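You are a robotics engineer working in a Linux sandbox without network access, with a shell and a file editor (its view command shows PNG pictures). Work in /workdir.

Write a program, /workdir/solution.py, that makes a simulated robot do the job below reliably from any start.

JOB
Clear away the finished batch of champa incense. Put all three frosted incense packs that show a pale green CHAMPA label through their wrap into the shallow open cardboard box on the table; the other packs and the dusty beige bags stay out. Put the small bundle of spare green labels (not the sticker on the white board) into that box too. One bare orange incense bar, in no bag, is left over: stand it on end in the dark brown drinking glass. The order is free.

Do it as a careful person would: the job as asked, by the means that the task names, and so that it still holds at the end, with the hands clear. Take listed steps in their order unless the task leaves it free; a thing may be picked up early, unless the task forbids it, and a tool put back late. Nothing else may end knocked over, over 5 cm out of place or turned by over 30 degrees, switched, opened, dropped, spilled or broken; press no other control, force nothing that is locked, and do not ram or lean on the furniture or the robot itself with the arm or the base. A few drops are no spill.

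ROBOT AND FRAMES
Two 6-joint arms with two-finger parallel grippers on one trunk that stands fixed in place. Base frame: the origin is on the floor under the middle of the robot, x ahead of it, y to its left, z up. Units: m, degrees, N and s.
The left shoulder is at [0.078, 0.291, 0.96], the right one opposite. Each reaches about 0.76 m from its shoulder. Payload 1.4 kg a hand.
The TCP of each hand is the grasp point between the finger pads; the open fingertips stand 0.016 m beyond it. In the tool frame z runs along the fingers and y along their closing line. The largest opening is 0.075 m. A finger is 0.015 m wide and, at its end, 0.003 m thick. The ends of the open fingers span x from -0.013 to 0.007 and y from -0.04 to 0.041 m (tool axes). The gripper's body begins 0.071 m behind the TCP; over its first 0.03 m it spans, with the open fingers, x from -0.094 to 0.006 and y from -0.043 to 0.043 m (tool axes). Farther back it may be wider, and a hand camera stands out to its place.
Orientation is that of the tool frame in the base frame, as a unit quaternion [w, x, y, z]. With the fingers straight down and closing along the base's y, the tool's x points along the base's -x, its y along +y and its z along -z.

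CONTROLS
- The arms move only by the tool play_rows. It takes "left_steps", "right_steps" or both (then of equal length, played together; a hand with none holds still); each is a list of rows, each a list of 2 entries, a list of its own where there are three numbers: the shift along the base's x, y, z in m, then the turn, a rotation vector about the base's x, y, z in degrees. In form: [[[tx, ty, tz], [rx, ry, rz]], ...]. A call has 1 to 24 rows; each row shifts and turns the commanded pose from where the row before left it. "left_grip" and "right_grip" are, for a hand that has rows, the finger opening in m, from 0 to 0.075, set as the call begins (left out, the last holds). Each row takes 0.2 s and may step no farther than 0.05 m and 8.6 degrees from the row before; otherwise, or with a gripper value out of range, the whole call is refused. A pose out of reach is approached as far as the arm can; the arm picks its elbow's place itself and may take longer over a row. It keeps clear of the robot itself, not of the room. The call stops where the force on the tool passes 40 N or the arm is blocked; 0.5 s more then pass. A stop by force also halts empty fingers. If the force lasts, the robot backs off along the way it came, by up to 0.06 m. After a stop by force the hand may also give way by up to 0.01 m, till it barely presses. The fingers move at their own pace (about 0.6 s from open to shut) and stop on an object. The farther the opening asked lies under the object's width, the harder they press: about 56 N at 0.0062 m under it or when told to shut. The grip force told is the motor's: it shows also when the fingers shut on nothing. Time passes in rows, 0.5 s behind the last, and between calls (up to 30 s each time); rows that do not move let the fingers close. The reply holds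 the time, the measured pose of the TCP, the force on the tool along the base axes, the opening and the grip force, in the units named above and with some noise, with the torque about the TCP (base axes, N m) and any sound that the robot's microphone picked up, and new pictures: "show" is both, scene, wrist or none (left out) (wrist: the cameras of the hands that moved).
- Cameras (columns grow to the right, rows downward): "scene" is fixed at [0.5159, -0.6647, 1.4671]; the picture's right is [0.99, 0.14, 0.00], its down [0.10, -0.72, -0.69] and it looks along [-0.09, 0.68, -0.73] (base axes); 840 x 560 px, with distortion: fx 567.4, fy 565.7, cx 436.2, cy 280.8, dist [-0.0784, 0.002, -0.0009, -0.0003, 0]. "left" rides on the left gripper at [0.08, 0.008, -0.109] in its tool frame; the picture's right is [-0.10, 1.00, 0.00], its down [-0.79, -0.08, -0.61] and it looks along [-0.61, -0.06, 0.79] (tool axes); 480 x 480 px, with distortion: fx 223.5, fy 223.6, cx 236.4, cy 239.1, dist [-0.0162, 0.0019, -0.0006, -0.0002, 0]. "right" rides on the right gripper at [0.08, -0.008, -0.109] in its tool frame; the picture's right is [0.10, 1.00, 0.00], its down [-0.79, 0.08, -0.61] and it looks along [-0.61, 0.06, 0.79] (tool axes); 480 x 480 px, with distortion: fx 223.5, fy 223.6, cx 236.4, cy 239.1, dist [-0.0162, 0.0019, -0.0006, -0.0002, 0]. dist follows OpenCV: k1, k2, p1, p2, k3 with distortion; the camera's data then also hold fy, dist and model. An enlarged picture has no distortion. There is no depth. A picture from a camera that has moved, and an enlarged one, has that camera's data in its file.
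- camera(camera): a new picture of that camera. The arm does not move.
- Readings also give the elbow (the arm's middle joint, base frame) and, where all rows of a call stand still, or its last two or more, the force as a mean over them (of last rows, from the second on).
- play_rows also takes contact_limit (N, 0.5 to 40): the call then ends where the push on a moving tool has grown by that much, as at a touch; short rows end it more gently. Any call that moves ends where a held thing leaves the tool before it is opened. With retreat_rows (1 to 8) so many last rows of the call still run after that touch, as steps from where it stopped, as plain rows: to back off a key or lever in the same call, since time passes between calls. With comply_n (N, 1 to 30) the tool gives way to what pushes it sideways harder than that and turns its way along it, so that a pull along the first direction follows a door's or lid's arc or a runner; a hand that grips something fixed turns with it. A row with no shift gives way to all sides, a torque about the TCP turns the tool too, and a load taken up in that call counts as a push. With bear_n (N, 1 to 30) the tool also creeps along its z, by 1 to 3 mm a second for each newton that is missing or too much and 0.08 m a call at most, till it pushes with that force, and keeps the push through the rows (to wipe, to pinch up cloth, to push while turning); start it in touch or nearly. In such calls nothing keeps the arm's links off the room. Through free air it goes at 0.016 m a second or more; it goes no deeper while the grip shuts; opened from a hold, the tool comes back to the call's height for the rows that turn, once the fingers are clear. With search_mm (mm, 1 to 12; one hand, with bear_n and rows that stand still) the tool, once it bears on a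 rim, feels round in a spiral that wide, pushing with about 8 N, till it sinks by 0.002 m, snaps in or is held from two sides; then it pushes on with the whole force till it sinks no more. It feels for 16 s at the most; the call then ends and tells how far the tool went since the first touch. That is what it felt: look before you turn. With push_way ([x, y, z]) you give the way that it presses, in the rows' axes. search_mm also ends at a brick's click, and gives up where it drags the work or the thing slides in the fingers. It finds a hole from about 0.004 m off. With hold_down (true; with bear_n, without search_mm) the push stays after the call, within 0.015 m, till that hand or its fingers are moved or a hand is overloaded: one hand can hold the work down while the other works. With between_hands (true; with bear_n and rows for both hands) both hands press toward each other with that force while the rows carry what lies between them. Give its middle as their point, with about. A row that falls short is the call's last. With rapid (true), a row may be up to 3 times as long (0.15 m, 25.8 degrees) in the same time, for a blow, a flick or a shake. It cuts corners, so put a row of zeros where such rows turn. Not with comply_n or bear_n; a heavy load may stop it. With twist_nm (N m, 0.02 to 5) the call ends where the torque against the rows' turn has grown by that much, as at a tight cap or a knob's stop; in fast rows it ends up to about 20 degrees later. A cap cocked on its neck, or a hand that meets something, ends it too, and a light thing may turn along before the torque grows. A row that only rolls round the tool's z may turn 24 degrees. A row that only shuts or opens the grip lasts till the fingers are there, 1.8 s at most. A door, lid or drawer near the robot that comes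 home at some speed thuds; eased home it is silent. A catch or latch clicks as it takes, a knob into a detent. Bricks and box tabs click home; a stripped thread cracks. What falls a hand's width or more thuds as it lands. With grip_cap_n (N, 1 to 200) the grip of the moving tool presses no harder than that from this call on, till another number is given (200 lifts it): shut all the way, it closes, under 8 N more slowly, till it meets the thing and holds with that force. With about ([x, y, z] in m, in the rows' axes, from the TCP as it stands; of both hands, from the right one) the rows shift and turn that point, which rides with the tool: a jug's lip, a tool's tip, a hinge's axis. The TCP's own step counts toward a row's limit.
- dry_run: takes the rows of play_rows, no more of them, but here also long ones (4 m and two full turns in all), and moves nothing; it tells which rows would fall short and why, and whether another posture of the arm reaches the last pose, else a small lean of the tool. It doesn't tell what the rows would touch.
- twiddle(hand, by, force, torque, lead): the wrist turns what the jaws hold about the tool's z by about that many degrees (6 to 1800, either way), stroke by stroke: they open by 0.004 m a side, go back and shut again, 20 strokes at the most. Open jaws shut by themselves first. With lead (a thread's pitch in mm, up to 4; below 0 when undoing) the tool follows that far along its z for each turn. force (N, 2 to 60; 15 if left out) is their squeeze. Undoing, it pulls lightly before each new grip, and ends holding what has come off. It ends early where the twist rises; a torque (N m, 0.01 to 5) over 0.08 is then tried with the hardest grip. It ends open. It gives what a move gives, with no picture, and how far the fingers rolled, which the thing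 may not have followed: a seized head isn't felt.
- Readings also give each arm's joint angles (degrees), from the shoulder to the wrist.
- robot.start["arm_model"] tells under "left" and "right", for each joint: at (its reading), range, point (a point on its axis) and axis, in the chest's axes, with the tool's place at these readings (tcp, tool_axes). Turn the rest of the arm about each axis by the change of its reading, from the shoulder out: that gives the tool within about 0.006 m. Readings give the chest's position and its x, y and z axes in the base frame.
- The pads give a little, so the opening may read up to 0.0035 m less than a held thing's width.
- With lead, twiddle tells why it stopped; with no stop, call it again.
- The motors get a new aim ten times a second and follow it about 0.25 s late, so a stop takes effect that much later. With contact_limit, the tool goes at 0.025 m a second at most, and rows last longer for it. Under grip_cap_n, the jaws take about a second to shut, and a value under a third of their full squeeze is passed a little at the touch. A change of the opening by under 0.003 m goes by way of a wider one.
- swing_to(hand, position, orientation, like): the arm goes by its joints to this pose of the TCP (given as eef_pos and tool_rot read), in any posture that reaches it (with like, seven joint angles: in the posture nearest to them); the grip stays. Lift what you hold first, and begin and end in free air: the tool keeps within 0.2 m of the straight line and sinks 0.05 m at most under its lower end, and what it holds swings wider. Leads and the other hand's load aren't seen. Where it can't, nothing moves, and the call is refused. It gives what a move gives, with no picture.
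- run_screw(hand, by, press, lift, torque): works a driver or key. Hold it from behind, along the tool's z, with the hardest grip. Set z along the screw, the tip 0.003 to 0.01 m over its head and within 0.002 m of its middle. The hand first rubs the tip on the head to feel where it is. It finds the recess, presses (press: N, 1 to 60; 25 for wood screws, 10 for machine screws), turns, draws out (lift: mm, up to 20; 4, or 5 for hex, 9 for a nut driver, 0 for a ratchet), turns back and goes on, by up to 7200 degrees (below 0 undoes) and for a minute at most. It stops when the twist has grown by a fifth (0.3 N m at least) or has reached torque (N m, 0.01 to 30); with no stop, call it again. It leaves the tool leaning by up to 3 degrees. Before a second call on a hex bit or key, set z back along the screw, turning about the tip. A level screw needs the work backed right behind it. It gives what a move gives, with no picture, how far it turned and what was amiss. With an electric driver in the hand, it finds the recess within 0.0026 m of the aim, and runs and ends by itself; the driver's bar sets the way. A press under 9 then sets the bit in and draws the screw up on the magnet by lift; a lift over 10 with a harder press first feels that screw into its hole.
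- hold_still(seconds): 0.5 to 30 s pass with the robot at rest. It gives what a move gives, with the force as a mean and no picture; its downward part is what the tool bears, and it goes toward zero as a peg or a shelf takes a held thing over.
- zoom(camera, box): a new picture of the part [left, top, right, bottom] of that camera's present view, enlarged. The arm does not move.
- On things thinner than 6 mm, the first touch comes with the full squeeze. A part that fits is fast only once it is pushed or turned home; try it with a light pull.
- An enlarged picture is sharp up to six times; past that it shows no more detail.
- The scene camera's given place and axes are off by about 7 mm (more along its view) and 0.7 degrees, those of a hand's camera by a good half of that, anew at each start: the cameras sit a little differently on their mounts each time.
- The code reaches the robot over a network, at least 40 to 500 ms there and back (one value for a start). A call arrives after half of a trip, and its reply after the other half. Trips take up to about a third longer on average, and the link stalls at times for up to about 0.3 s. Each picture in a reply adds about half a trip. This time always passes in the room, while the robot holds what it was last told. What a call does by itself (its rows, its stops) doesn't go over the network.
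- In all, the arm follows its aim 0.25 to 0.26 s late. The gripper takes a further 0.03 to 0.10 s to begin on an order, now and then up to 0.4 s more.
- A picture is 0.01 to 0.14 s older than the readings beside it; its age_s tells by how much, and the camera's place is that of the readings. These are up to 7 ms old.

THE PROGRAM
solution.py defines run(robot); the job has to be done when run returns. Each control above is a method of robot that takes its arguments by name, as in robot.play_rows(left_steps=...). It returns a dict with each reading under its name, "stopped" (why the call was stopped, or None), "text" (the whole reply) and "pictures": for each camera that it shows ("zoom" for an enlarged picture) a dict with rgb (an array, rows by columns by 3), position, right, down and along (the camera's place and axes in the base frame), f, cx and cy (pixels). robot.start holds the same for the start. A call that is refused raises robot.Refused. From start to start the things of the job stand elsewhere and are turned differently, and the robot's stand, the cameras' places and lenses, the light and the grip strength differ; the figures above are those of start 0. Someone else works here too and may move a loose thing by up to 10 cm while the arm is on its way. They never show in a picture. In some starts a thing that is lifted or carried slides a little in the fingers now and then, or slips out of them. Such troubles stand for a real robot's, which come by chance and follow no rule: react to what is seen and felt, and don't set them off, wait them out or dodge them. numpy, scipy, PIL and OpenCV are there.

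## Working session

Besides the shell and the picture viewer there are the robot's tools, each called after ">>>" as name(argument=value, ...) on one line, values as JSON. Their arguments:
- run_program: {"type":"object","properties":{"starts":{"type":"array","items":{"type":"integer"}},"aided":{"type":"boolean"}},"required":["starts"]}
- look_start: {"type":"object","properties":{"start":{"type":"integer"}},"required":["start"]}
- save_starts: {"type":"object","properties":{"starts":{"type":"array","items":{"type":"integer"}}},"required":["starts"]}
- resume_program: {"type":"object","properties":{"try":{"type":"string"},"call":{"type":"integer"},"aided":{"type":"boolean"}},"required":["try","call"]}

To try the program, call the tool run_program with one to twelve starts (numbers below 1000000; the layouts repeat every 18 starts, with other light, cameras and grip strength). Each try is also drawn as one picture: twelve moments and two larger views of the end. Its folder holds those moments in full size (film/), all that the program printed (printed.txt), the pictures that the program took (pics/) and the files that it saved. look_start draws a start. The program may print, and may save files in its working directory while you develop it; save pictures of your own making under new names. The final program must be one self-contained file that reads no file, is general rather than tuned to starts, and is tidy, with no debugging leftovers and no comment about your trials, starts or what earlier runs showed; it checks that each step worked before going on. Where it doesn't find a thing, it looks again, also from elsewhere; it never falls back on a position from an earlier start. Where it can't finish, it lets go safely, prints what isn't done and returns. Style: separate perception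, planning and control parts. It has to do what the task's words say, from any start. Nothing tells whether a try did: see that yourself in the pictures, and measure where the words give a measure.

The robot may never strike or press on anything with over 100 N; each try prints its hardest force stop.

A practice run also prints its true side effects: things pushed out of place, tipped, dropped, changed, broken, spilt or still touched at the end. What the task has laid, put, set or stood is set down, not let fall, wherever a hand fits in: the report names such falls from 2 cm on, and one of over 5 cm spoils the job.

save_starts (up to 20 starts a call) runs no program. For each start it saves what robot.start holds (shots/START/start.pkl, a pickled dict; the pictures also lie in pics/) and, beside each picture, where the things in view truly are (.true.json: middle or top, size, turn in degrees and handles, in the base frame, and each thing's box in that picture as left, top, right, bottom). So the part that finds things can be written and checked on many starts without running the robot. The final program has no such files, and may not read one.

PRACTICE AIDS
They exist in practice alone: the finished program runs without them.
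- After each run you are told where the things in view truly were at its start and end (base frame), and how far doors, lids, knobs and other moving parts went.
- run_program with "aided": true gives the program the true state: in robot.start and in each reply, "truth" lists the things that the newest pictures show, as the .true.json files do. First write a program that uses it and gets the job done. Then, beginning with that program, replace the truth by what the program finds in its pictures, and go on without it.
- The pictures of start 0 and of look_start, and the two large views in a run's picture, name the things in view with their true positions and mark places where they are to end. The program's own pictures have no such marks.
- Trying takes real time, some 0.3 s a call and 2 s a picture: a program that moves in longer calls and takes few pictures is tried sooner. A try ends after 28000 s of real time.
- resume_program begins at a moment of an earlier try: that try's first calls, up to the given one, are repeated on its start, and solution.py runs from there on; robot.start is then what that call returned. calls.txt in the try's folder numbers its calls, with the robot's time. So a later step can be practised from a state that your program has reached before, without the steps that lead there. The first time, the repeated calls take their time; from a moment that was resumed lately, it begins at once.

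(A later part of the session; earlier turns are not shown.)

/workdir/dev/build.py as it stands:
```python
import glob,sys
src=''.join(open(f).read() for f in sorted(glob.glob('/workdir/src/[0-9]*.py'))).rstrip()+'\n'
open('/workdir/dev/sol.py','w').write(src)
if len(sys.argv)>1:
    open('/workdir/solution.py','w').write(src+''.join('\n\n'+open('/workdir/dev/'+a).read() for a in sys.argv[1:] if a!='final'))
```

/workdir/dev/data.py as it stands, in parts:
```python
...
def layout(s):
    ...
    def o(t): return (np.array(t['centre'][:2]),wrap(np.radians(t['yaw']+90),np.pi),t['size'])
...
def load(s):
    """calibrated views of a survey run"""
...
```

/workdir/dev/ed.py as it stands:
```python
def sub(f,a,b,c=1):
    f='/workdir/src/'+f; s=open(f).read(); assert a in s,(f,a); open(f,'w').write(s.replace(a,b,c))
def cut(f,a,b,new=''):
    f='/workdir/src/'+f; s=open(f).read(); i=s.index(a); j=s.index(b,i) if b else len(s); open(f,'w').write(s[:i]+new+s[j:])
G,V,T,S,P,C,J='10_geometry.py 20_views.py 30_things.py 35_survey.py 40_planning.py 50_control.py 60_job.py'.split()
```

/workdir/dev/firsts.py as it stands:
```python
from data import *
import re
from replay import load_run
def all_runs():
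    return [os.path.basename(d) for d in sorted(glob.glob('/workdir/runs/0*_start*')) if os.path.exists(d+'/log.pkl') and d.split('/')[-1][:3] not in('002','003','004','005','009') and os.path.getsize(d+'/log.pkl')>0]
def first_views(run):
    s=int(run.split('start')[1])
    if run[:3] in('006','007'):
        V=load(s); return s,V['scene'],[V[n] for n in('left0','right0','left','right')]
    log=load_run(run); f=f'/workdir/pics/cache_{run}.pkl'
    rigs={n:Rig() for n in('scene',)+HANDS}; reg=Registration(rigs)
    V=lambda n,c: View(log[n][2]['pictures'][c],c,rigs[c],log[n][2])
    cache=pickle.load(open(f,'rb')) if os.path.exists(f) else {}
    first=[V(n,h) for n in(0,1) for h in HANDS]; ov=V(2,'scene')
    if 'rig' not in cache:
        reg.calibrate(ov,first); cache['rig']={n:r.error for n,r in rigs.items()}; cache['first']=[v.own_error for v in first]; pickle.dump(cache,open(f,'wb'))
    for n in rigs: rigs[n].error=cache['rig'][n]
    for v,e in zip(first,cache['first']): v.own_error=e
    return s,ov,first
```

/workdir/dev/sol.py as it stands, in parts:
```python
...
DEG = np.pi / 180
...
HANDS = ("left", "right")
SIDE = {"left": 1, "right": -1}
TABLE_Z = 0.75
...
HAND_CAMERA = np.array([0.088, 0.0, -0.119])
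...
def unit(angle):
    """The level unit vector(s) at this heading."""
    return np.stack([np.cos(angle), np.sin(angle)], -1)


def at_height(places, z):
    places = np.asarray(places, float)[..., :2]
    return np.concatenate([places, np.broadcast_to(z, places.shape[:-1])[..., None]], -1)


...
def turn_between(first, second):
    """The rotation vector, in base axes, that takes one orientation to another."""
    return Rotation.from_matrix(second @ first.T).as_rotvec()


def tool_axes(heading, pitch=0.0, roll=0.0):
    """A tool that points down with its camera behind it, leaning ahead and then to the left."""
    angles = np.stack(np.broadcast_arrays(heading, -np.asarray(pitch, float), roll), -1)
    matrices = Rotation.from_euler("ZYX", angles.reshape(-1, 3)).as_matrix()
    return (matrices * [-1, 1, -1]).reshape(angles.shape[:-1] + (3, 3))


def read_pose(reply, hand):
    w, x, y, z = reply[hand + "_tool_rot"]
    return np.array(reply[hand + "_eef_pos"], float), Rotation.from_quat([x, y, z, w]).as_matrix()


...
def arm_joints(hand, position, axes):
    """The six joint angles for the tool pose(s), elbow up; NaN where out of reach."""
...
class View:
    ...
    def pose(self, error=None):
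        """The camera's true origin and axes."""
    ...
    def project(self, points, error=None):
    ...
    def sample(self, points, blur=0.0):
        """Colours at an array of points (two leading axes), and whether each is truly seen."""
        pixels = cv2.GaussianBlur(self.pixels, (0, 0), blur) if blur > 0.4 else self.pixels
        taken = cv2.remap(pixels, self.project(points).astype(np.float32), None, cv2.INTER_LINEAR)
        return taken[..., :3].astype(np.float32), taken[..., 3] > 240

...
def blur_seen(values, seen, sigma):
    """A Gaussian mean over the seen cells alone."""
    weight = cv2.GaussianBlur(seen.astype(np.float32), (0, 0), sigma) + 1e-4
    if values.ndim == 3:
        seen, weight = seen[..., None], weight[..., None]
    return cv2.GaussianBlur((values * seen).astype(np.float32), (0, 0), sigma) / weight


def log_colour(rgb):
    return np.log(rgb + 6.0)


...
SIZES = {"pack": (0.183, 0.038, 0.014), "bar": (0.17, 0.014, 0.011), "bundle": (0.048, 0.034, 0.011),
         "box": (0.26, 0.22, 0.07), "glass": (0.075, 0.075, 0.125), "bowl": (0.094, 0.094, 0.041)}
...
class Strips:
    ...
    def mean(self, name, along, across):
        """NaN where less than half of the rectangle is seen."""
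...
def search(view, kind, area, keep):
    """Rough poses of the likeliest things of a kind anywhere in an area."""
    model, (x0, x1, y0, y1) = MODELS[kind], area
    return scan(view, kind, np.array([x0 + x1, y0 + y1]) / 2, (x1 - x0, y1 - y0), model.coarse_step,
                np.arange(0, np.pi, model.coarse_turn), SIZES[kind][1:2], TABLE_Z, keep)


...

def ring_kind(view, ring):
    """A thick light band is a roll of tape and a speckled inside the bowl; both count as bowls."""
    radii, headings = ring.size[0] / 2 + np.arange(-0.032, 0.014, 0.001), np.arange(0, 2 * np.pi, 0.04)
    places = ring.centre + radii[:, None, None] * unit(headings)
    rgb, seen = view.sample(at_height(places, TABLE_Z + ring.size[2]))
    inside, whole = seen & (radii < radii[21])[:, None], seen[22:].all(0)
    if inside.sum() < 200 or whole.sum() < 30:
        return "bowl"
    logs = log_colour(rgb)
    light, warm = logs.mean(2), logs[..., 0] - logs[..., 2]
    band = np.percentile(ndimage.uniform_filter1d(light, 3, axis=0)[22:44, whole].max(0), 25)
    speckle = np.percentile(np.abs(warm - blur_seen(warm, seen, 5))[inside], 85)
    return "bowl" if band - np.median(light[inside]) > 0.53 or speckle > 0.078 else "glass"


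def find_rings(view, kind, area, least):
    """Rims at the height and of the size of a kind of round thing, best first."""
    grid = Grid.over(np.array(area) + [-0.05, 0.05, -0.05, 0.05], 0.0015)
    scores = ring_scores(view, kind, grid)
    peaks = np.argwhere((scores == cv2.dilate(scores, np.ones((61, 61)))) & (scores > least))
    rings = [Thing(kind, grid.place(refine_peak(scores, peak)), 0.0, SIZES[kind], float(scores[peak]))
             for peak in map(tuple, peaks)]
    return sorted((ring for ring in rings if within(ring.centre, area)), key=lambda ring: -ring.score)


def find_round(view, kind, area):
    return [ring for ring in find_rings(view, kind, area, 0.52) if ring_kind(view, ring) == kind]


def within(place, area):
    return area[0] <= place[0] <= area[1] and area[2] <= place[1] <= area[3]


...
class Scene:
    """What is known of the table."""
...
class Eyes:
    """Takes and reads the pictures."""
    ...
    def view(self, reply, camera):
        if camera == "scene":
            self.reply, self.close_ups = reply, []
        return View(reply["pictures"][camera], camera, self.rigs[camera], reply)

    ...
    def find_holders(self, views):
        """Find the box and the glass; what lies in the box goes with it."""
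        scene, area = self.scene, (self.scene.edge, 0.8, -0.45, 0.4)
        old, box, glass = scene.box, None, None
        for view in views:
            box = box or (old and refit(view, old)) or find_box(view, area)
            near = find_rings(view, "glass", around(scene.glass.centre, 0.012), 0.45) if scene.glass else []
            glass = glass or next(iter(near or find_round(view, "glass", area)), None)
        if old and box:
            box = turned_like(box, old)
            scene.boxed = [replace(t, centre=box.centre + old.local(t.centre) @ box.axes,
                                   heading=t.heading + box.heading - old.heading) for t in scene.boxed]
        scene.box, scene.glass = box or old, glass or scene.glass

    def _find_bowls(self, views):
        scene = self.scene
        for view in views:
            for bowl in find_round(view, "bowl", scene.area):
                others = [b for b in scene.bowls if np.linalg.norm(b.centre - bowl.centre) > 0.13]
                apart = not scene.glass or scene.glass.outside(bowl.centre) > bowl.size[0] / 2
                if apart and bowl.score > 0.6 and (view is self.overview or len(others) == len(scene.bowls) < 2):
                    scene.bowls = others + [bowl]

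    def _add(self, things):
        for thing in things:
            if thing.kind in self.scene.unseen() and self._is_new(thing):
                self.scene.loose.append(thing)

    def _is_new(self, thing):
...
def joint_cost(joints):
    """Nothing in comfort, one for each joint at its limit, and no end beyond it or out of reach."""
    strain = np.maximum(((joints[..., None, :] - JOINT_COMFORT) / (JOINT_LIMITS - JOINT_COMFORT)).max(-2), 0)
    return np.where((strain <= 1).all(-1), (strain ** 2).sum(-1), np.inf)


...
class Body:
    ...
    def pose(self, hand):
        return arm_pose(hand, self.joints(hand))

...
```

```bash
cd /workdir/dev; cat > t31.py <<'EOF'
from firsts import *
import sys
def feats(view,ring):
    radii, headings = ring.size[0] / 2 + np.arange(-0.032, 0.014, 0.001), np.arange(0, 2 * np.pi, 0.04)
    places = ring.centre + radii[:, None, None] * unit(headings)
    rgb, seen = view.sample(at_height(places, TABLE_Z + ring.size[2]))
    inside, whole = seen & (radii < radii[21])[:, None], seen[22:].all(0)
    if inside.sum() < 200 or whole.sum() < 30: return 9,9
    logs = log_colour(rgb)
    light, warm = logs.mean(2), logs[..., 0] - logs[..., 2]
    band = np.percentile(ndimage.uniform_filter1d(light, 3, axis=0)[22:44, whole].max(0), 25)
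    speckle = np.percentile(np.abs(warm - blur_seen(warm, seen, 5))[inside], 85)
    return band - np.median(light[inside]), speckle
ims=[]
for run in all_runs():
    s,ov,H=first_views(run); D=layout(s); out=f'{s:3d}'; row={}
    for r in find_rings(ov,'glass',(D['edge'],0.8,-0.45,0.4),0.48):
        k='glass' if np.linalg.norm(r.centre-D['glass'])<0.025 else 'tape' if r.centre[1]<-0.2 else 'bowl'
        row[k]=f"{k} {r.score:.2f} %.2f %.3f"%feats(ov,r)
        if s in(54,64,55,33,61,30):
            px=ov.project(at_height(r.centre,0.875)).astype(int); im=np.zeros((130,110,3),np.uint8); c=ov.pixels[max(px[1]-45,0):px[1]+85,max(px[0]-55,0):px[0]+55,2::-1]; im[:c.shape[0],:c.shape[1]]=c
            ims.append(cv2.resize(np.clip(255*(im/255)**0.7,0,255).astype(np.uint8),None,fx=2,fy=2))
    print(out,' | '.join(row.get(k,' '*20) for k in('glass','tape','bowl')),flush=True)
while len(ims)%6: ims.append(ims[0]*0)
cv2.imwrite('../pics/rings.png',np.vstack([np.hstack(ims[i:i+6]) for i in range(0,len(ims),6)]))
EOF
python t31.py
```

```text
 18 glass 0.75 0.35 0.049 | tape 0.88 0.65 0.020 | bowl 0.61 -0.30 0.181
 19 glass 0.61 0.14 0.044 | tape 0.88 0.80 0.032 | bowl 0.54 -0.27 0.157
 20 glass 0.80 0.31 0.060 | tape 0.90 0.66 0.019 | bowl 0.72 -0.43 0.204
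 21 glass 0.66 0.22 0.029 | tape 0.89 1.02 0.029 | bowl 0.54 -0.40 0.118
 22 glass 0.68 0.35 0.042 | tape 0.89 0.91 0.036 | bowl 0.52 -0.37 0.139
 23 glass 0.69 0.20 0.028 | tape 0.89 1.00 0.027 | bowl 0.55 -0.39 0.123
 24 glass 0.66 0.15 0.028 | tape 0.86 0.69 0.021 | bowl 0.57 -0.39 0.179
 25 glass 0.70 0.30 0.046 | tape 0.89 0.67 0.018 | bowl 0.71 -0.13 0.217
 26 glass 0.68 0.25 0.025 | tape 0.87 0.98 0.036 | bowl 0.54 -0.40 0.181
 27 glass 0.71 0.29 0.039 | tape 0.88 0.85 0.046 | bowl 0.60 -0.25 0.150
 28 glass 0.68 0.21 0.023 | tape 0.87 1.10 0.042 | bowl 0.54 -0.25 0.139
 29 glass 0.80 0.28 0.025 | tape 0.90 0.74 0.016 | bowl 0.66 -0.31 0.157
 30 glass 0.84 0.37 0.043 | tape 0.90 0.66 0.017 | bowl 0.72 -0.41 0.189
 31 glass 0.74 0.30 0.040 | tape 0.88 0.64 0.015 | bowl 0.57 -0.23 0.174
 32 glass 0.65 0.23 0.073 | tape 0.91 0.81 0.027 | bowl 0.64 -0.37 0.150
 33 glass 0.69 0.24 0.027 |                      | bowl 0.54 -0.35 0.152
 34 glass 0.82 0.36 0.042 | tape 0.90 0.74 0.017 | bowl 0.73 -0.36 0.181
 35 glass 0.76 0.27 0.028 |                      | bowl 0.62 -0.25 0.133
 36 glass 0.78 0.34 0.047 | tape 0.87 0.71 0.026 | bowl 0.60 -0.40 0.200
 37 glass 0.75 0.31 0.033 | tape 0.91 0.83 0.028 | bowl 0.63 -0.33 0.138
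 38 glass 0.82 0.35 0.053 | tape 0.89 0.60 0.019 | bowl 0.74 -0.38 0.206
 39 glass 0.74 0.25 0.029 | tape 0.89 0.72 0.019 | bowl 0.59 -0.38 0.178
 41 glass 0.74 0.40 0.039 | tape 0.89 0.84 0.031 | bowl 0.58 -0.37 0.178
 43 glass 0.78 0.32 0.035 | tape 0.89 0.64 0.018 | bowl 0.68 -0.40 0.182
 44 glass 0.74 0.29 0.030 | tape 0.85 0.65 0.023 | bowl 0.62 -0.34 0.125
 45 glass 0.82 0.45 0.052 | tape 0.86 0.73 0.021 | bowl 0.59 -0.19 0.169
 48 glass 0.67 0.13 0.030 | tape 0.89 0.72 0.027 | bowl 0.61 -0.35 0.172
 49 glass 0.70 0.34 0.035 | tape 0.88 0.70 0.022 | bowl 0.58 -0.39 0.189
 50 glass 0.68 0.25 0.038 | tape 0.89 0.91 0.034 | bowl 0.55 -0.45 0.148
 53 glass 0.74 0.40 0.044 |                      | bowl 0.59 -0.09 0.081
 54 glass 0.69 0.28 0.089 | tape 0.89 0.91 0.039 | bowl 0.60 -0.35 0.141
 55 glass 0.85 0.38 0.061 | tape 0.90 0.75 0.023 | bowl 0.68 -0.26 0.184
 56 glass 0.67 0.25 0.029 | tape 0.88 1.18 0.036 | bowl 0.50 -0.35 0.151
 57 glass 0.72 0.21 0.027 | tape 0.89 0.74 0.022 | bowl 0.61 -0.39 0.181
 58 glass 0.71 0.23 0.044 | tape 0.89 0.91 0.045 | bowl 0.61 -0.24 0.128
 59 glass 0.74 0.33 0.057 | tape 0.80 0.89 0.036 | bowl 0.65 -0.20 0.147
 60 glass 0.67 0.28 0.067 |                      | bowl 0.63 -0.16 0.097
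 61 glass 0.73 0.28 0.039 |                      | bowl 0.60 -0.18 0.111
 62 glass 0.74 -0.03 0.023 |                      | bowl 0.53 -0.85 0.104
 63 glass 0.75 0.34 0.059 | tape 0.88 0.64 0.022 | bowl 0.62 -0.26 0.185
 64 glass 0.80 0.35 0.064 | tape 0.87 0.52 0.016 | bowl 0.69 -0.39 0.191
 65 glass 0.61 -0.21 0.025 |                      | bowl 0.49 -0.55 0.083
```

View /workdir/pics/rings.png

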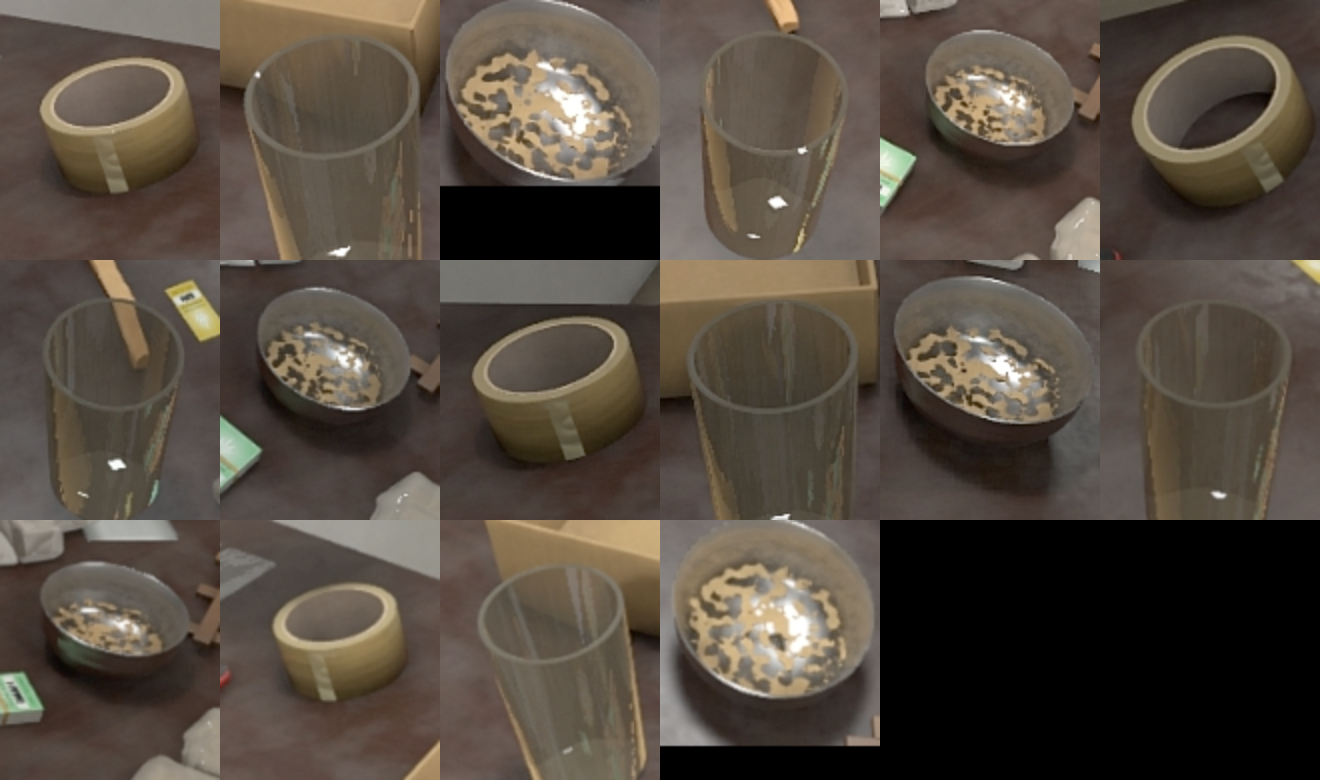

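```bash
cd /workdir/dev; cat > t32.py <<'EOF'
from firsts import *
import sys
def wall(view, ring):
    sight = ring.centre - view.pose()[0][:2]
    side = np.array([-sight[1], sight[0]]) / np.linalg.norm(sight)
    z = TABLE_Z + ring.size[2] * np.linspace(0.05, 0.5, 30)
    offs = np.arange(0.020, 0.048, 0.001)
    res=[]
    for sg in(-1,1):
        rgb, seen = view.sample(at_height(ring.centre + sg*offs[None,:,None]*side+0*z[:,None,None], z[:,None]))
        logs=cv2.GaussianBlur(log_colour(rgb),(0,0),0.8)
        res.append((logs,seen))
    return res,offs,z
def wall_score(view,ring,foot=0.031):
    sight = ring.centre - view.pose()[0][:2]
    side = np.array([-sight[1], sight[0]]) / np.linalg.norm(sight)
    share=np.linspace(0.05,0.55,30)[:,None]
    offs=np.arange(-0.006,0.0061,0.001)
    out=[]
    for sg in(-1,1):
        r=foot+(ring.size[0]/2-foot)*share+offs
        rgb,seen=view.sample(at_height(ring.centre+sg*r[...,None]*side,TABLE_Z+ring.size[2]*share))
        logs=log_colour(rgb); step=(logs[:,3:]-logs[:,:-3])
        step=np.dstack([step.mean(2),2*(step[...,0]-step[...,2])])
        e=np.linalg.norm((step/np.sqrt((step**2).sum(2,keepdims=True)+0.08**2)*seen[:,3:,None]).mean(0),axis=1)
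        out.append((e.max(),e.argmax(),seen.mean()))
    return out
for run in all_runs():
    s,ov,H=first_views(run); D=layout(s); out=f'{s:3d}'; row={}
    for r in find_rings(ov,'glass',(D['edge'],0.8,-0.45,0.4),0.42):
        k='glass' if np.linalg.norm(r.centre-D['glass'])<0.025 else 'x' if r.score<0.48 else 'tape' if r.centre[1]<-0.2 else 'bowl'
        p=at_height(r.centre+0.036*unit(np.arange(60)*np.pi/30)[None],0.875); rgb,seen=ov.sample(p); L=log_colour(rgb[seen])
        row[k]=f"{k} "+' '.join('%.2f/%d/%.0f'%(a,b,c*9) for a,b,c in wall_score(ov,r))+' y%.2f'%np.median(L[:,1]-L[:,2])
    print(out,' | '.join(row.get(k,' '*28) for k in('glass','tape','bowl','x')),flush=True)
EOF
python t32.py
```

```text
 18 glass 0.99/6/9 0.98/8/9 y0.13 | tape 0.18/5/9 0.52/9/9 y0.26 | bowl 0.83/9/6 0.00/0/0 y0.21 | x 0.41/4/9 0.41/3/9 y0.03
 19 glass 0.99/7/9 0.99/9/9 y0.14 | tape 0.49/4/9 0.51/5/9 y0.29 | bowl 0.48/8/9 0.55/0/9 y0.19 | x 0.17/0/9 0.37/0/9 y0.12
 20 glass 0.92/3/9 0.99/4/9 y0.15 | tape 0.90/6/9 0.50/3/9 y0.26 | bowl 0.03/2/0 0.78/2/8 y0.22 |                             
 21 glass 0.92/9/9 1.00/5/9 y0.10 | tape 0.39/6/9 0.34/4/9 y0.23 | bowl 0.50/5/9 0.45/9/9 y0.13 |                             
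 22 glass 0.99/8/9 0.98/7/9 y0.19 | tape 0.33/0/9 0.37/8/9 y0.31 | bowl 0.44/5/9 0.40/0/9 y0.17 | x 0.75/9/9 0.39/6/9 y0.36
 23 glass 0.94/8/9 0.99/5/9 y0.12 | tape 0.40/4/9 0.41/4/9 y0.25 | bowl 0.63/2/9 0.48/6/9 y0.16 | x 0.20/7/9 0.44/0/9 y0.04
 24 glass 0.99/7/9 0.98/7/9 y0.11 | tape 0.25/6/9 0.54/2/9 y0.21 | bowl 0.63/0/9 0.21/0/1 y0.23 | x 0.25/4/9 0.16/4/9 y0.00
 25 glass 0.99/4/9 0.91/2/9 y0.18 | tape 0.15/9/9 0.31/7/9 y0.30 | bowl 0.51/7/4 0.00/0/0 y0.31 | x 0.26/2/9 0.53/8/9 y0.09
 26 glass 0.93/9/9 1.00/6/9 y0.13 | tape 0.41/5/9 0.42/7/9 y0.27 | bowl 0.47/9/9 0.67/4/9 y0.23 |                             
 27 glass 0.97/4/9 0.91/8/9 y0.20 | tape 0.16/1/9 0.37/9/9 y0.30 | bowl 0.94/9/9 0.66/7/9 y0.31 | x 0.41/3/9 0.31/3/9 y0.11
 28 glass 0.96/8/9 0.99/5/9 y0.21 | tape 0.50/2/9 0.57/0/9 y0.24 | bowl 0.41/0/9 0.56/7/9 y0.24 |                             
 29 glass 0.98/6/9 0.99/6/9 y0.14 | tape 0.32/5/9 0.43/0/9 y0.27 | bowl 0.72/9/9 0.30/6/9 y0.16 |                             
 30 glass 0.97/6/9 0.98/7/9 y0.16 | tape 0.38/8/9 0.60/6/9 y0.27 | bowl 0.00/0/0 0.43/0/5 y0.19 | x 0.12/6/9 0.21/1/9 y0.08
 31 glass 0.99/6/9 0.98/8/9 y0.08 | tape 0.52/4/9 0.57/9/9 y0.21 | bowl 0.78/9/5 0.00/0/0 y0.13 | x 0.40/7/9 0.38/2/9 y0.00
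 32 glass 0.82/7/9 0.98/1/9 y0.17 | tape 0.30/1/9 0.52/9/9 y0.30 | bowl 0.32/8/9 0.62/6/9 y0.21 |                             
 33 glass 0.90/9/9 1.00/6/9 y0.18 |                              | bowl 0.56/6/9 0.45/4/9 y0.21 |                             
 34 glass 0.93/5/9 0.98/7/9 y0.19 | tape 0.24/1/9 0.63/3/9 y0.31 | bowl 0.52/5/5 0.19/6/9 y0.22 |                             
 35 glass 0.97/8/9 0.99/5/9 y0.18 |                              | bowl 0.52/2/9 0.30/5/9 y0.16 | x 0.00/0/0 0.14/9/6 y0.13
 36 glass 0.98/6/9 0.94/7/9 y0.15 | tape 0.17/1/9 0.41/1/9 y0.30 | bowl 0.80/1/9 0.00/0/0 y0.25 | x 0.30/0/9 0.18/5/9 y0.07
 37 glass 0.98/8/9 0.98/4/9 y0.21 | tape 0.21/2/9 0.44/7/9 y0.34 | bowl 0.25/0/9 0.63/0/9 y0.21 |                             
 38 glass 0.93/3/9 0.99/4/9 y0.20 | tape 0.65/0/9 0.48/0/9 y0.29 | bowl 0.00/0/0 0.56/7/5 y0.28 | x 0.28/9/9 0.17/2/9 y0.10
 39 glass 0.99/6/9 0.99/7/9 y0.14 | tape 0.26/3/9 0.49/9/9 y0.27 | bowl 0.22/7/4 0.85/6/9 y0.27 | x 0.22/2/9 0.26/8/9 y0.06
 41 glass 0.99/7/9 0.99/7/9 y0.22 | tape 0.36/4/9 0.40/3/9 y0.34 | bowl 0.31/6/9 0.47/7/9 y0.26 |                             
 43 glass 0.98/4/9 0.99/4/9 y0.16 | tape 0.20/0/9 0.58/6/9 y0.30 | bowl 0.12/0/1 0.91/2/9 y0.27 | x 0.20/0/9 0.18/4/9 y0.09
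 44 glass 0.98/7/9 0.93/7/9 y0.15 | tape 0.40/6/9 0.28/9/9 y0.24 | bowl 0.51/3/9 0.58/8/9 y0.23 | x 0.28/3/9 0.28/0/9 y0.05
 45 glass 0.95/7/9 0.98/7/9 y0.13 | tape 0.14/0/9 0.28/6/9 y0.24 | bowl 0.98/9/9 0.71/9/9 y0.20 | x 0.79/7/9 0.19/0/9 y0.03
 48 glass 1.00/6/9 0.99/8/9 y0.23 | tape 0.50/8/9 0.38/0/9 y0.36 | bowl 0.00/0/0 0.86/0/9 y0.31 | x 0.31/8/9 0.18/9/9 y0.17
 49 glass 0.97/1/9 0.94/7/9 y0.13 | tape 0.33/6/9 0.39/9/9 y0.23 | bowl 0.26/1/9 0.75/0/9 y0.21 |                             
 50 glass 0.99/7/9 0.99/5/9 y0.18 | tape 0.41/2/9 0.41/2/9 y0.31 | bowl 0.48/1/9 0.46/0/9 y0.22 | x 0.55/1/9 0.52/5/9 y0.08
 53 glass 0.99/4/9 0.96/5/9 y0.13 |                              | bowl 0.33/9/9 0.35/5/9 y0.06 | x 0.33/7/9 0.24/2/9 y0.83
 54 glass 0.99/7/9 0.98/5/9 y0.14 | tape 0.28/0/9 0.44/1/9 y0.28 | bowl 0.46/2/9 0.36/5/9 y0.16 |                             
 55 glass 0.97/5/9 0.98/8/9 y0.17 | tape 0.31/6/9 0.52/4/9 y0.27 | bowl 0.56/8/9 0.15/0/9 y0.15 |                             
 56 glass 0.99/7/9 1.00/7/9 y0.13 | tape 0.57/6/9 0.65/1/9 y0.22 | bowl 0.61/8/9 0.38/9/9 y0.17 |                             
 57 glass 0.99/7/9 0.99/8/9 y0.17 | tape 0.17/8/9 0.61/8/9 y0.31 | bowl 0.20/5/6 0.34/0/9 y0.23 |                             
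 58 glass 0.96/8/9 0.90/1/9 y0.19 | tape 0.42/1/9 0.46/9/9 y0.31 | bowl 0.48/4/9 0.30/1/9 y0.17 | x 0.20/8/9 0.44/0/9 y0.90
 59 glass 0.98/9/9 0.91/3/9 y0.21 | tape 0.37/0/9 0.30/3/9 y0.38 | bowl 0.27/9/9 0.46/5/9 y0.15 |                             
 60 glass 0.97/7/9 0.98/5/9 y0.04 |                              | bowl 0.44/7/9 0.36/6/9 y-0.03 |                             
 61 glass 0.97/9/9 0.98/4/9 y0.18 |                              | bowl 0.32/4/9 0.26/2/9 y0.12 |                             
 62 glass 0.97/4/9 0.99/6/9 y0.17 |                              | bowl 0.27/0/9 0.37/0/9 y0.17 | x 0.35/8/9 0.37/0/9 y0.05
 63 glass 0.97/3/9 0.99/7/9 y0.20 | tape 0.23/8/9 0.30/2/9 y0.32 | bowl 0.98/9/8 0.00/0/0 y0.27 | x 0.22/6/9 0.38/0/9 y0.11
 64 glass 0.99/7/9 0.97/8/9 y0.17 | tape 0.64/8/9 0.55/6/9 y0.26 | bowl 0.40/9/6 0.88/3/9 y0.25 | x 0.19/9/9 0.19/3/9 y0.07
 65 glass 0.98/6/9 0.99/6/9 y0.16 |                              | bowl 0.38/5/9 0.40/5/9 y0.13 |                             
```

```bash
cd /workdir/dev; cat > /tmp/e2.py <<'EOF'
from ed import *
cut(T,'def ring_kind(','def find_rings(','''def wall_score(view, glass):
    """How well straight edges run down both sides of a rim, as they do on a glass but not on a bowl."""
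    sight = glass.centre - view.pose()[0][:2]
    across = np.array([-sight[1], sight[0]]) / np.linalg.norm(sight)
    shares = np.linspace(0.05, 0.55, 30)[:, None]
    radii = glass.size[0] / 2 - 0.0055 * (1 - shares) + np.linspace(-0.007, 0.007, 15)
    edges = []
    for side in (-1, 1):
        places = glass.centre + side * radii[..., None] * across
        rgb, seen = view.sample(at_height(places, TABLE_Z + glass.size[2] * shares))
        steps = log_colour(rgb[:, 3:]) - log_colour(rgb[:, :-3])
        steps = np.dstack([steps.mean(2), 2 * (steps[..., 0] - steps[..., 2])])
        steps *= seen[:, 3:, None] / np.sqrt((steps ** 2).sum(2, keepdims=True) + 0.08 ** 2)
        edges.append(np.linalg.norm(steps.mean(0), axis=1).max())
    return float(min(edges))


''')
cut(T,'def find_round(','def within(','''def find_glass(view, area):
    merits = {ring: wall_score(view, ring) for ring in find_rings(view, "glass", area, 0.5)}
    return max((ring for ring in merits if merits[ring] > 0.7), key=merits.get, default=None)


''')
sub(S,'''            glass = glass or next(iter(near or find_round(view, "glass", area)), None)
''','''            glass = glass or (near[0] if near else find_glass(view, area))
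''')
cut(S,'    def _find_bowls(','    def _add(','''    def _find_bowls(self, views):
        """Find the low round things; the rim and the foot of the glass look like them too."""
        scene = self.scene
        for view in views if scene.glass else ():
            origin = view.pose()[0]
            above = origin[2] - TABLE_Z - np.array([SIZES["bowl"][2], SIZES["glass"][2]])
            mimics = scene.glass.centre, origin[:2] + (scene.glass.centre - origin[:2]) * above[0] / above[1]
            for bowl in find_rings(view, "bowl", scene.area, 0.58):
                others = [b for b in scene.bowls if np.linalg.norm(b.centre - bowl.centre) > 0.13]
                apart = np.linalg.norm(bowl.centre - mimics, axis=1).min() > 0.06
                if apart and (view is self.overview or len(others) == len(scene.bowls) < 2):
                    scene.bowls = others + [bowl]

''')
EOF
PYTHONPATH=. python /tmp/e2.py; python build.py
cat > t33.py <<'EOF'
from firsts import *
import sys
class R: start={}
for run in all_runs():
    s,ov,H=first_views(run); D=layout(s); e=Eyes(R); e.overview=ov; e.scene=Scene(D['edge'],None,None)
    W=sorted((wall_score(ov,r) for r in find_rings(ov,'glass',(D['edge'],0.8,-0.45,0.4),0.5)),reverse=True)
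    e.scene.glass=find_glass(ov,(D['edge'],0.8,-0.45,0.4)); e._find_bowls([ov]+H[::-1])
    tb=[D['bowl'],D['shift']+[0.437,-0.471]]
    print(s,np.round(W,2).tolist(),(e.scene.glass.centre-D['glass'])*1000,[(round(b.score,2),round(1000*min(np.linalg.norm(b.centre-c) for c in tb))) for b in e.scene.bowls],end=' ;; ')
EOF
python t33.py
cat > probe.py <<'EOF'
import pickle
def run(robot):
    out=[]
    for hand in HANDS:
        p0,R0=read_pose(robot.start,hand); s=SIDE[hand]
        for y,z,(hd,pt) in itertools.product((0.4,0.3,0.2,0.1,0.0,-0.1,-0.2) if hand=='right' else (0.2,-0.1),(0.766,0.85,0.95),((0,0),(0,25),(0,50),(45,0),(90,0),(90,25),(135,0),(135,-15),(170,-15),(170,5),(-45,0),(-45,25),(-90,0))):
            R=tool_axes(-s*hd*DEG,pt*DEG); xs=np.arange(0.36,0.1,-0.012)
            P=np.c_[xs,np.full(len(xs),s*y),np.full(len(xs),z)]
            ok=np.isfinite(joint_cost(arm_joints(hand,P,np.broadcast_to(R,(len(xs),3,3)))))
            if ok.sum()<4: continue
            P=P[np.argmax(ok):][:21]; rv=turn_between(R0,R)/DEG
            rows=[[((P[0]-p0)*[1,1,0]).tolist(),(rv*0.5).tolist()],[[0,0,float(P[0][2]-p0[2])],(rv*0.5).tolist()]]+[[d.tolist(),[0,0,0]] for d in np.diff(P,axis=0)]
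            try: r=robot.dry_run(**{hand+'_steps':rows})
            except robot.Refused as e: out.append((hand,P,R,hd,pt,'REFUSED '+str(e))); continue
            out.append((hand,P,R,hd,pt,r['text']))
    pickle.dump(out,open('probe.pkl','wb')); print(len(out)); print(out[5][-1][:600])
EOF
python build.py probe.py
```

```text
18 [0.98, 0.18, 0.0] [-7.6  2.2] [(0.89, 10), (0.65, 9)] ;; 19 [0.99, 0.52, 0.47] [ 2.3 -3. ] [(0.89, 10), (0.78, 4)] ;; 20 [0.94, 0.51, 0.05] [-1.3 -3.6] [(0.88, 16), (0.83, 11)] ;; 21 [0.89, 0.46, 0.4] [-0.8 -2.6] [(0.87, 6), (0.73, 6)] ;; 22 [0.98, 0.44, 0.35] [0.5 1.1] [(0.89, 1), (0.73, 2)] ;; 23 [0.95, 0.5, 0.4] [-5.  -0.3] [(0.88, 2), (0.76, 8)] ;; 24 [0.98, 0.27, 0.21] [ 5.9 -3.1] [(0.87, 20), (0.8, 4)] ;; 25 [0.9, 0.15, 0.0] [ 0.8 -0. ] [(0.9, 9), (0.78, 3)] ;; 26 [0.93, 0.46, 0.41] [-1.  -2.4] [(0.85, 9), (0.82, 8)] ;; 27 [0.92, 0.64, 0.17] [-2.9  2.8] [(0.92, 2), (0.87, 4)] ;; 28 [0.94, 0.49, 0.45] [-5.1 -1.6] [(0.86, 4), (0.76, 7)] ;; 29 [0.98, 0.34, 0.33] [ 1.8 -1.7] [(0.88, 10), (0.73, 5)] ;; 30 [0.96, 0.44, 0.0] [-0.7  1. ] [(0.87, 12), (0.78, 1)] ;; 31 [0.98, 0.52, 0.0] [-0.3  2.2] [(0.9, 4), (0.59, 1)] ;; 32 [0.88, 0.34, 0.29] [-1.6 -3.6] [(0.89, 9), (0.73, 6)] ;; 33 [0.91, 0.45] [-13.1   2.3] [(0.85, 16), (0.73, 11)] ;; 34 [0.95, 0.28, 0.23] [1.9 2.1] [(0.9, 3), (0.77, 5)] ;; 35 [0.97, 0.31] [-4.1 -2.3] [(0.87, 5), (0.7, 9)] ;; 36 [0.94, 0.25, 0.0] [-13.3  -3. ] [(0.89, 21), (0.83, 11)] ;; 37 [0.97, 0.26, 0.24] [-1.3 -0.9] [(0.88, 7), (0.73, 4)] ;; 38 [0.95, 0.52, 0.0] [-2.5  0.4] [(0.88, 15), (0.83, 6)] ;; 39 [0.99, 0.27, 0.22] [-6.1 -4.2] [(0.89, 14), (0.84, 7)] ;; 41 [0.99, 0.38, 0.34] [-2.6  1. ] [(0.89, 6), (0.8, 3)] ;; 43 [0.99, 0.2, 0.16] [ 0.6 -2.2] [(0.89, 12), (0.84, 6)] ;; 44 [0.93, 0.51, 0.27] [ 0.4 -6.1] [(0.9, 12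), (0.83, 6)] ;; 45 [0.95, 0.93, 0.13] [-0.5 -0.2] [(0.89, 10), (0.85, 1)] ;; 48 [0.99, 0.4, 0.0] [-0.3 -1.4] [(0.9, 9), (0.84, 2)] ;; 49 [0.94, 0.33, 0.25] [-0.6 -5.7] [(0.88, 11), (0.8, 3)] ;; 50 [0.98, 0.45, 0.37] [ 1.1 -3.1] [(0.88, 5), (0.78, 6)] ;; 53 [0.96, 0.37] [-6.3 -3.2] [(0.87, 8), (0.66, 12)] ;; 54 [0.98, 0.34, 0.3] [-9.3 -2.1] [(0.87, 19), (0.74, 7)] ;; 55 [0.97, 0.29, 0.2] [-1.2  1.2] [(0.86, 12), (0.7, 3)] ;; 56 [0.99, 0.56] [ 0.1 -4.9] [(0.84, 11), (0.72, 12)] ;; 57 [0.99, 0.28, 0.18] [ 0.8 -1.8] [(0.88, 12), (0.8, 5)] ;; 58 [0.92, 0.42, 0.35] [ 3.2 -0.7] [(0.87, 4), (0.71, 8)] ;; 59 [0.9, 0.38, 0.35] [-6.  -1.4] [(0.78, 11), (0.7, 5)] ;; 60 [0.97, 0.38] [ 3.2 -3.8] [(0.67, 10), (0.59, 4)] ;; 61 [0.97, 0.3] [ 1. -7.] [(0.88, 9), (0.65, 11)] ;; 62 [0.96, 0.27] [-1.8 -2.2] [(0.68, 8), (0.9, 6)] ;; 63 [0.96, 0.22, 0.0] [-3.3  2.6] [(0.91, 4), (0.67, 2)] ;; 64 [0.97, 0.52, 0.48] [-2.1  0.4] [(0.85, 16), (0.85, 4)] ;; 65 [0.99] [-6.3  1.1] [(0.68, 12), (0.82, 4)] ;; 
```

>>> run_program(starts=[58], aided=true)

```text
start 58: the program ran to its end; ended at 13 s after 261 calls; force stops 0; side effects: none; picture: runs/011_start58/film.png
truly, at the start (base frame, m): incense bar middle [0.34, 0.086, 0.755], turned 92.0 degrees; incense pack middle [0.378, 0.165, 0.757], turned -96.0 degrees; order box top [0.356, -0.154, 0.754], turned 175.0 degrees; incense pack middle [0.386, 0.201, 0.758], turned -97.0 degrees; bundle of champa labels middle [0.592, 0.182, 0.755], turned 80.0 degrees; incense pack middle [0.372, 0.242, 0.757], turned -97.0 degrees; open order box middle [0.356, -0.154, 0.785], turned 175.0 degrees; tape strip middle [0.2, 0.085, 0.75], turned -90.0 degrees; incense pack middle [0.365, 0.313, 0.757], turned -107.0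 degrees; label slip middle [0.429, 0.115, 0.75]; tape strip middle [0.2, 0.029, 0.75], turned -84.0 degrees; incense pack middle [0.369, 0.352, 0.763], turned -106.0 degrees; dark brown glass tumbler middle [0.546, -0.064, 0.813], turned 3.0 degrees; incense pack middle [0.365, 0.392, 0.761], turned -106.0 degrees; packing tape roll middle [0.337, -0.421, 0.774], turned -90.0 degrees; small steel bowl middle [0.56, 0.288, 0.77], turned -90.0 degrees
truly, at the end (base frame, m): incense bar middle [0.34, 0.086, 0.755], turned 92.0 degrees; incense pack middle [0.378, 0.165, 0.757], turned -96.0 degrees; order box top [0.356, -0.154, 0.754], turned 175.0 degrees; incense pack middle [0.386, 0.201, 0.758], turned -97.0 degrees; bundle of champa labels middle [0.592, 0.182, 0.755], turned 80.0 degrees; incense pack middle [0.372, 0.242, 0.757], turned -97.0 degrees; open order box middle [0.356, -0.154, 0.785], turned 175.0 degrees; tape strip middle [0.2, 0.085, 0.75], turned -90.0 degrees; incense pack middle [0.365, 0.313, 0.757], turned -107.0 degrees; label slip middle [0.429, 0.115, 0.75]; tape strip middle [0.2, 0.029, 0.75], turned -84.0 degrees; incense pack middle [0.369, 0.352, 0.763], turned -106.0 degrees; dark brown glass tumbler middle [0.546, -0.064, 0.813], turned 3.0 degrees; incense pack middle [0.365, 0.392, 0.761], turned -106.0 degrees; packing tape roll middle [0.337, -0.421, 0.774], turned -90.0 degrees; small steel bowl middle [0.56, 0.288, 0.77], turned -90.0 degrees
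261
left hand would fall short: row 10, 11, 12, 13, 14, 15, 16, 17, 18, 19, 20, 21, 22 (row 10: the arm would meet the robot's body; short by 0.011 m and 0.0 degrees; no clear posture reaches the last pose from here)
```

```bash
cd /workdir/dev; cat > /tmp/e3.py <<'EOF'
from ed import *
sub(T,"shares = np.linspace(0.05, 0.55, 30)[:, None]","shares = np.linspace(0.05, 0.95, 60)[:, None]")
sub(T,"edges.append(np.linalg.norm(steps.mean(0), axis=1).max())","edges.append(np.linalg.norm(steps.reshape(6, 10, -1, 2).mean(1), axis=-1).mean(0).max())")
EOF
cat > t34.py <<'EOF'
from firsts import *
def parts(view, glass):
    sight = glass.centre - view.pose()[0][:2]
    across = np.array([-sight[1], sight[0]]) / np.linalg.norm(sight)
    shares = np.linspace(0.05, 0.95, 60)[:, None]
    radii = glass.size[0] / 2 - 0.0055 * (1 - shares) + np.linspace(-0.007, 0.007, 15)
    edges = []
    for side in (-1, 1):
        places = glass.centre + side * radii[..., None] * across
        rgb, seen = view.sample(at_height(places, TABLE_Z + glass.size[2] * shares))
        steps = log_colour(rgb[:, 3:]) - log_colour(rgb[:, :-3])
        steps = np.dstack([steps.mean(2), 2 * (steps[..., 0] - steps[..., 2])])
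        steps *= seen[:, 3:, None] / np.sqrt((steps ** 2).sum(2, keepdims=True) + 0.08 ** 2)
        edges.append(np.linalg.norm(steps.reshape(2, 30, -1, 2).mean(1), axis=-1))
    e=np.array(edges)
    rgb,_=view.sample(at_height(glass.centre+np.array([0.005,0.01,0.015,0.02,0.036])[:,None,None]*unit(np.arange(60)*np.pi/30),0.875)); l=log_colour(rgb).mean(2)
    return e.mean(1).max(1).min(), e[:,0].max(1).min(), np.median(l[4])-np.median(l[:4])
R={'glass':[],'tape':[],'bowl':[]}
for run in all_runs():
    if run[:3]=='011': continue
    s,ov,H=first_views(run); D=layout(s)
    for r in find_rings(ov,'glass',(D['edge'],0.8,-0.45,0.4),0.48):
        k='glass' if np.linalg.norm(r.centre-D['glass'])<0.025 else 'tape' if r.centre[1]<-0.2 else 'bowl'
        R[k].append((s,r.score,*parts(ov,r)))
np.set_printoptions(precision=2)
for k,v in R.items():
    v=np.array(v); print(k); 
    for j in(1,2,3,4): o=np.sort(v[:,j]); print('  ',o[:4],o[-4:])
EOF
python t34.py
cat > t35.py <<'EOF'
from sol import *
import pickle,re
out=pickle.load(open('/workdir/runs/011_start58/probe.pkl','rb'))
B=[]
for hand,P,R,hd,pt,t in out:
    m=re.search(r'\(row (\d+): ([^;]*); short by ([\d.]+)',t)
    if not m: print(hand,P[0][1:],hd,pt,'free to',P[-1][0].round(3),t[:60] if 'REF' in t else ''); continue
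    k=int(m.group(1))-2
    if k<=0: print(hand,P[0],hd,pt,'EARLY',m.group(2)); continue
    p=P[k]+[float(m.group(3)),0,0]; w=p+R@[-0.044,0,-0.1662]; g=p+R@[-0.044,0,-0.1]; c=p+R@HAND_CAMERA
    j=arm_joints(hand,p,R)
    B.append((hand,p,R,m.group(2),hd,pt))
    if 'body' in m.group(2): print(hand,(p*1000).round(),hd,pt,'wrist',(w*1000).round(),'grip',(g*1000).round(),'cam',(c*1000).round(),(j/DEG).round(),'' if np.isfinite(joint_cost(j)) else 'LIM')
import collections; print(collections.Counter(b[3] for b in B))
pickle.dump(B,open('/workdir/pics/bound.pkl','wb'))
EOF
python t35.py > /tmp/o.txt; grep -c free /tmp/o.txt; grep -c EARLY /tmp/o.txt; tail -1 /tmp/o.txt; grep wrist /tmp/o.txt | grep -v LIM | grep '^right' | awk 'NR%2==0' | cut -c6- | tr -s ' ' | head -70
```

```text
glass
   [0.61 0.61 0.65 0.66] [0.82 0.82 0.84 0.85]
   [0.55 0.64 0.75 0.75] [0.97 0.97 0.97 0.98]
   [0.86 0.9  0.91 0.91] [0.99 0.99 0.99 0.99]
   [-0.19  0.01  0.01  0.06] [0.43 0.46 0.48 0.53]
tape
   [0.8  0.85 0.86 0.86] [0.9  0.9  0.91 0.91]
   [0.24 0.26 0.3  0.32] [0.64 0.67 0.68 0.72]
   [0.15 0.16 0.16 0.18] [0.52 0.55 0.56 0.56]
   [0.32 0.34 0.43 0.47] [0.93 0.94 1.15 1.23]
bowl
   [0.49 0.5  0.52 0.53] [0.72 0.72 0.73 0.74]
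   [0.   0.   0.   0.22] [0.55 0.58 0.79 0.94]
   [0. 0. 0. 0.] [0.51 0.51 0.69 0.97]
   [-1.17 -0.93 -0.78 -0.75] [-0.25 -0.19 -0.12 -0.06]
21
122
Counter({"the arm would meet the robot's body": 113, 'joint 6 at its end (1 is at the shoulder)': 3, 'joint 4, 6 at its end (1 is at the shoulder)': 2})
 [ 213. -400. 766.] 45 0 wrist [ 244. -369. 932.] grip [ 244. -369. 866.] cam [ 151. -462. 885.] [-21. 9. 152. 18. 90. -66.] 
 [ 228. -400. 766.] -90 0 wrist [ 228. -444. 932.] grip [ 228. -444. 866.] cam [ 228. -312. 885.] [-41. 14. 147. 20. 90. 49.] 
 [ 200. -400. 850.] 45 0 wrist [ 231. -369. 1016.] grip [ 231. -369. 950.] cam [ 138. -462. 969.] [-22. -11. 146. 46. 90. -67.] 
 [ 200. -400. 850.] -45 0 wrist [ 231. -431. 1016.] grip [ 231. -431. 950.] cam [ 138. -338. 969.] [-37. -4. 140. 44. 90. 8.] 
 [ 209. -400. 850.] -90 0 wrist [ 209. -444. 1016.] grip [ 209. -444. 950.] cam [ 209. -312. 969.] [-44. -6. 141. 45. 90. 46.] 
 [ 125. -400. 950.] 45 0 wrist [ 156. -369. 1116.] grip [ 156. -369. 1050.] cam [ 63. -462. 1069.] [-36. -36. 136. 80. 90. -81.] 
 [ 205. -300. 766.] 0 0 wrist [ 249. -300. 932.] grip [ 249. -300. 866.] cam [ 117. -300. 885.] [ 0. 8. 154. 18. 90. 0.] 
 [ 213. -300. 766.] 45 0 wrist [ 244. -269. 932.] grip [ 244. -269. 866.] cam [ 151. -362. 885.] [ 10. 8. 155. 18. 90. -35.] 
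 [ 229. -300. 850.] 0 0 wrist [ 273. -300. 1016.] grip [ 273. -300. 950.] cam [ 141. -300. 969.] [ 0. -5. 140. 44. 90. 0.] 
 [ 201. -300. 850.] 45 0 wrist [ 232. -269. 1016.] grip [ 232. -269. 950.] cam [ 139. -362. 969.] [ 10. -14. 148. 46. 90. -35.] 
 [ 210. -300. 850.] 90 25 wrist [ 210. -330. 1019.] grip [ 210. -302. 959.] cam [ 210. -430. 921.] [ -11. -18. 150. 54. 66. -103.] 
 [ 209. -300. 850.] -90 0 wrist [ 209. -344. 1016.] grip [ 209. -344. 950.] cam [ 209. -212. 969.] [-16. -19. 151. 48. 90. 74.] 
 [ 238. -300. 950.] 0 25 wrist [ 208. -300. 1119.] grip [ 236. -300. 1059.] cam [ 108. -300. 1021.] [ 0. -36. 137. 54. 90. 0.] 
 [ 161. -300. 950.] 45 0 wrist [ 192. -269. 1116.] grip [ 192. -269. 1050.] cam [ 99. -362. 1069.] [ 13. -31. 134. 77. 90. -32.] 
 [ 233. -300. 950.] 135 -15 wrist [ 173. -240. 1099.] grip [ 185. -252. 1035.] cam [ 271. -338. 1088.] [ 28. -35. 139. 71. 104. -107.] 
 [ 162. -300. 950.] -45 25 wrist [ 141. -279. 1119.] grip [ 160. -298. 1059.] cam [ 70. -208. 1021.] [ 15. -49. 139. 76. 111. 57.] 
 [ 187. -200. 766.] 0 0 wrist [ 231. -200. 932.] grip [ 231. -200. 866.] cam [ 99. -200. 885.] [ 30. 10. 152. 18. 90. 30.] 
 [ 213. -200. 766.] 45 0 wrist [ 244. -169. 932.] grip [ 244. -169. 866.] cam [ 151. -262. 885.] [ 35. 14. 146. 20. 90. -10.] 
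 [ 273. -200. 766.] 135 0 wrist [ 242. -169. 932.] grip [ 242. -169. 866.] cam [ 335. -262. 885.] [ 36. 14. 146. 20. 90. -99.] 
 [ 212. -200. 766.] -45 0 wrist [ 243. -231. 932.] grip [ 243. -231. 866.] cam [ 150. -138. 885.] [ 21. 9. 153. 18. 90. 66.] 
 [ 171. -200. 850.] 0 0 wrist [ 215. -200. 1016.] grip [ 215. -200. 950.] cam [ 83. -200. 969.] [ 33. -11. 146. 46. 90. 33.] 
 [ 209. -200. 850.] 90 0 wrist [ 209. -156. 1016.] grip [ 209. -156. 950.] cam [ 209. -288. 969.] [ 44. -6. 141. 45. 90. -46.] 
 [ 213. -200. 850.] 135 0 wrist [ 182. -169. 1016.] grip [ 182. -169. 950.] cam [ 275. -262. 969.] [ 47. -13. 147. 46. 90. -88.] 
 [ 201. -200. 850.] -45 0 wrist [ 232. -231. 1016.] grip [ 232. -231. 950.] cam [ 139. -138. 969.] [ 22. -11. 146. 46. 90. 67.] 
 [ 209. -200. 850.] -90 0 wrist [ 209. -244. 1016.] grip [ 209. -244. 950.] cam [ 209. -112. 969.] [ 21. -18. 151. 48. 90. 111.] 
 [ 201. -200. 950.] 170 -15 wrist [ 117. -185. 1099.] grip [ 134. -188. 1035.] cam [ 254. -209. 1088.] [ 64. -35. 139. 71. 104. -107.] 
 [ 126. -200. 950.] -45 0 wrist [ 157. -231. 1116.] grip [ 157. -231. 1050.] cam [ 64. -138. 1069.] [ 35. -35. 136. 80. 90. 80.] 
 [ 308. -100. 766.] 0 50 wrist [ 209. -100. 907.] grip [ 260. -100. 864.] cam [ 160. -100. 775.] [ 53. 22. 151. -29. 128. 41.] 
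 [ 280. -100. 766.] -45 25 wrist [259. -79. 935.] grip [278. -98. 875.] cam [188. -8. 837.] [ 48. 25. 127. 29. 115. 93.] 
 [ 324. -100. 850.] 0 50 wrist [ 225. -100. 991.] grip [ 276. -100. 948.] cam [ 176. -100. 859.] [ 50. 3. 145. -5. 126. 38.] 
 [ 210. -100. 850.] 170 -15 wrist [126. -85. 999.] grip [143. -88. 935.] cam [ 263. -109. 988.] [ 73. 0. 140. 38. 105. -97.] 
 [ 205. -100. 850.] -45 25 wrist [ 184. -79. 1019.] grip [203. -98. 959.] cam [113. -8. 921.] [ 61. 6. 129. 52. 114. 107.] 
 [ 111. -100. 950.] 170 -15 wrist [ 27. -85. 1099.] grip [ 44. -88. 1035.] cam [ 164. -109. 1088.] [ 99. -10. 124. 70. 104. -71.] 
 [308. 0. 766.] 0 50 wrist [209. 0. 907.] grip [260. 0. 864.] cam [160. 0. 775.] [ 64. 32. 128. -8. 133. 52.] 
 [175. 0. 850.] 0 25 wrist [ 145. 0. 1019.] grip [173. 0. 959.] cam [ 45. 0. 921.] [ 74. 14. 119. 40. 114. 73.] 
 [210. 0. 850.] 90 25 wrist [ 210. -30. 1019.] grip [210. -2. 959.] cam [ 210. -130. 921.] [ 61. 10. 125. 22. 78. -27.] 
 [144. 0. 950.] 0 50 wrist [ 45. 0. 1091.] grip [ 96. 0. 1048.] cam [ -4. 0. 959.] [ 93. 8. 108. 67. 140. 94.] 
```

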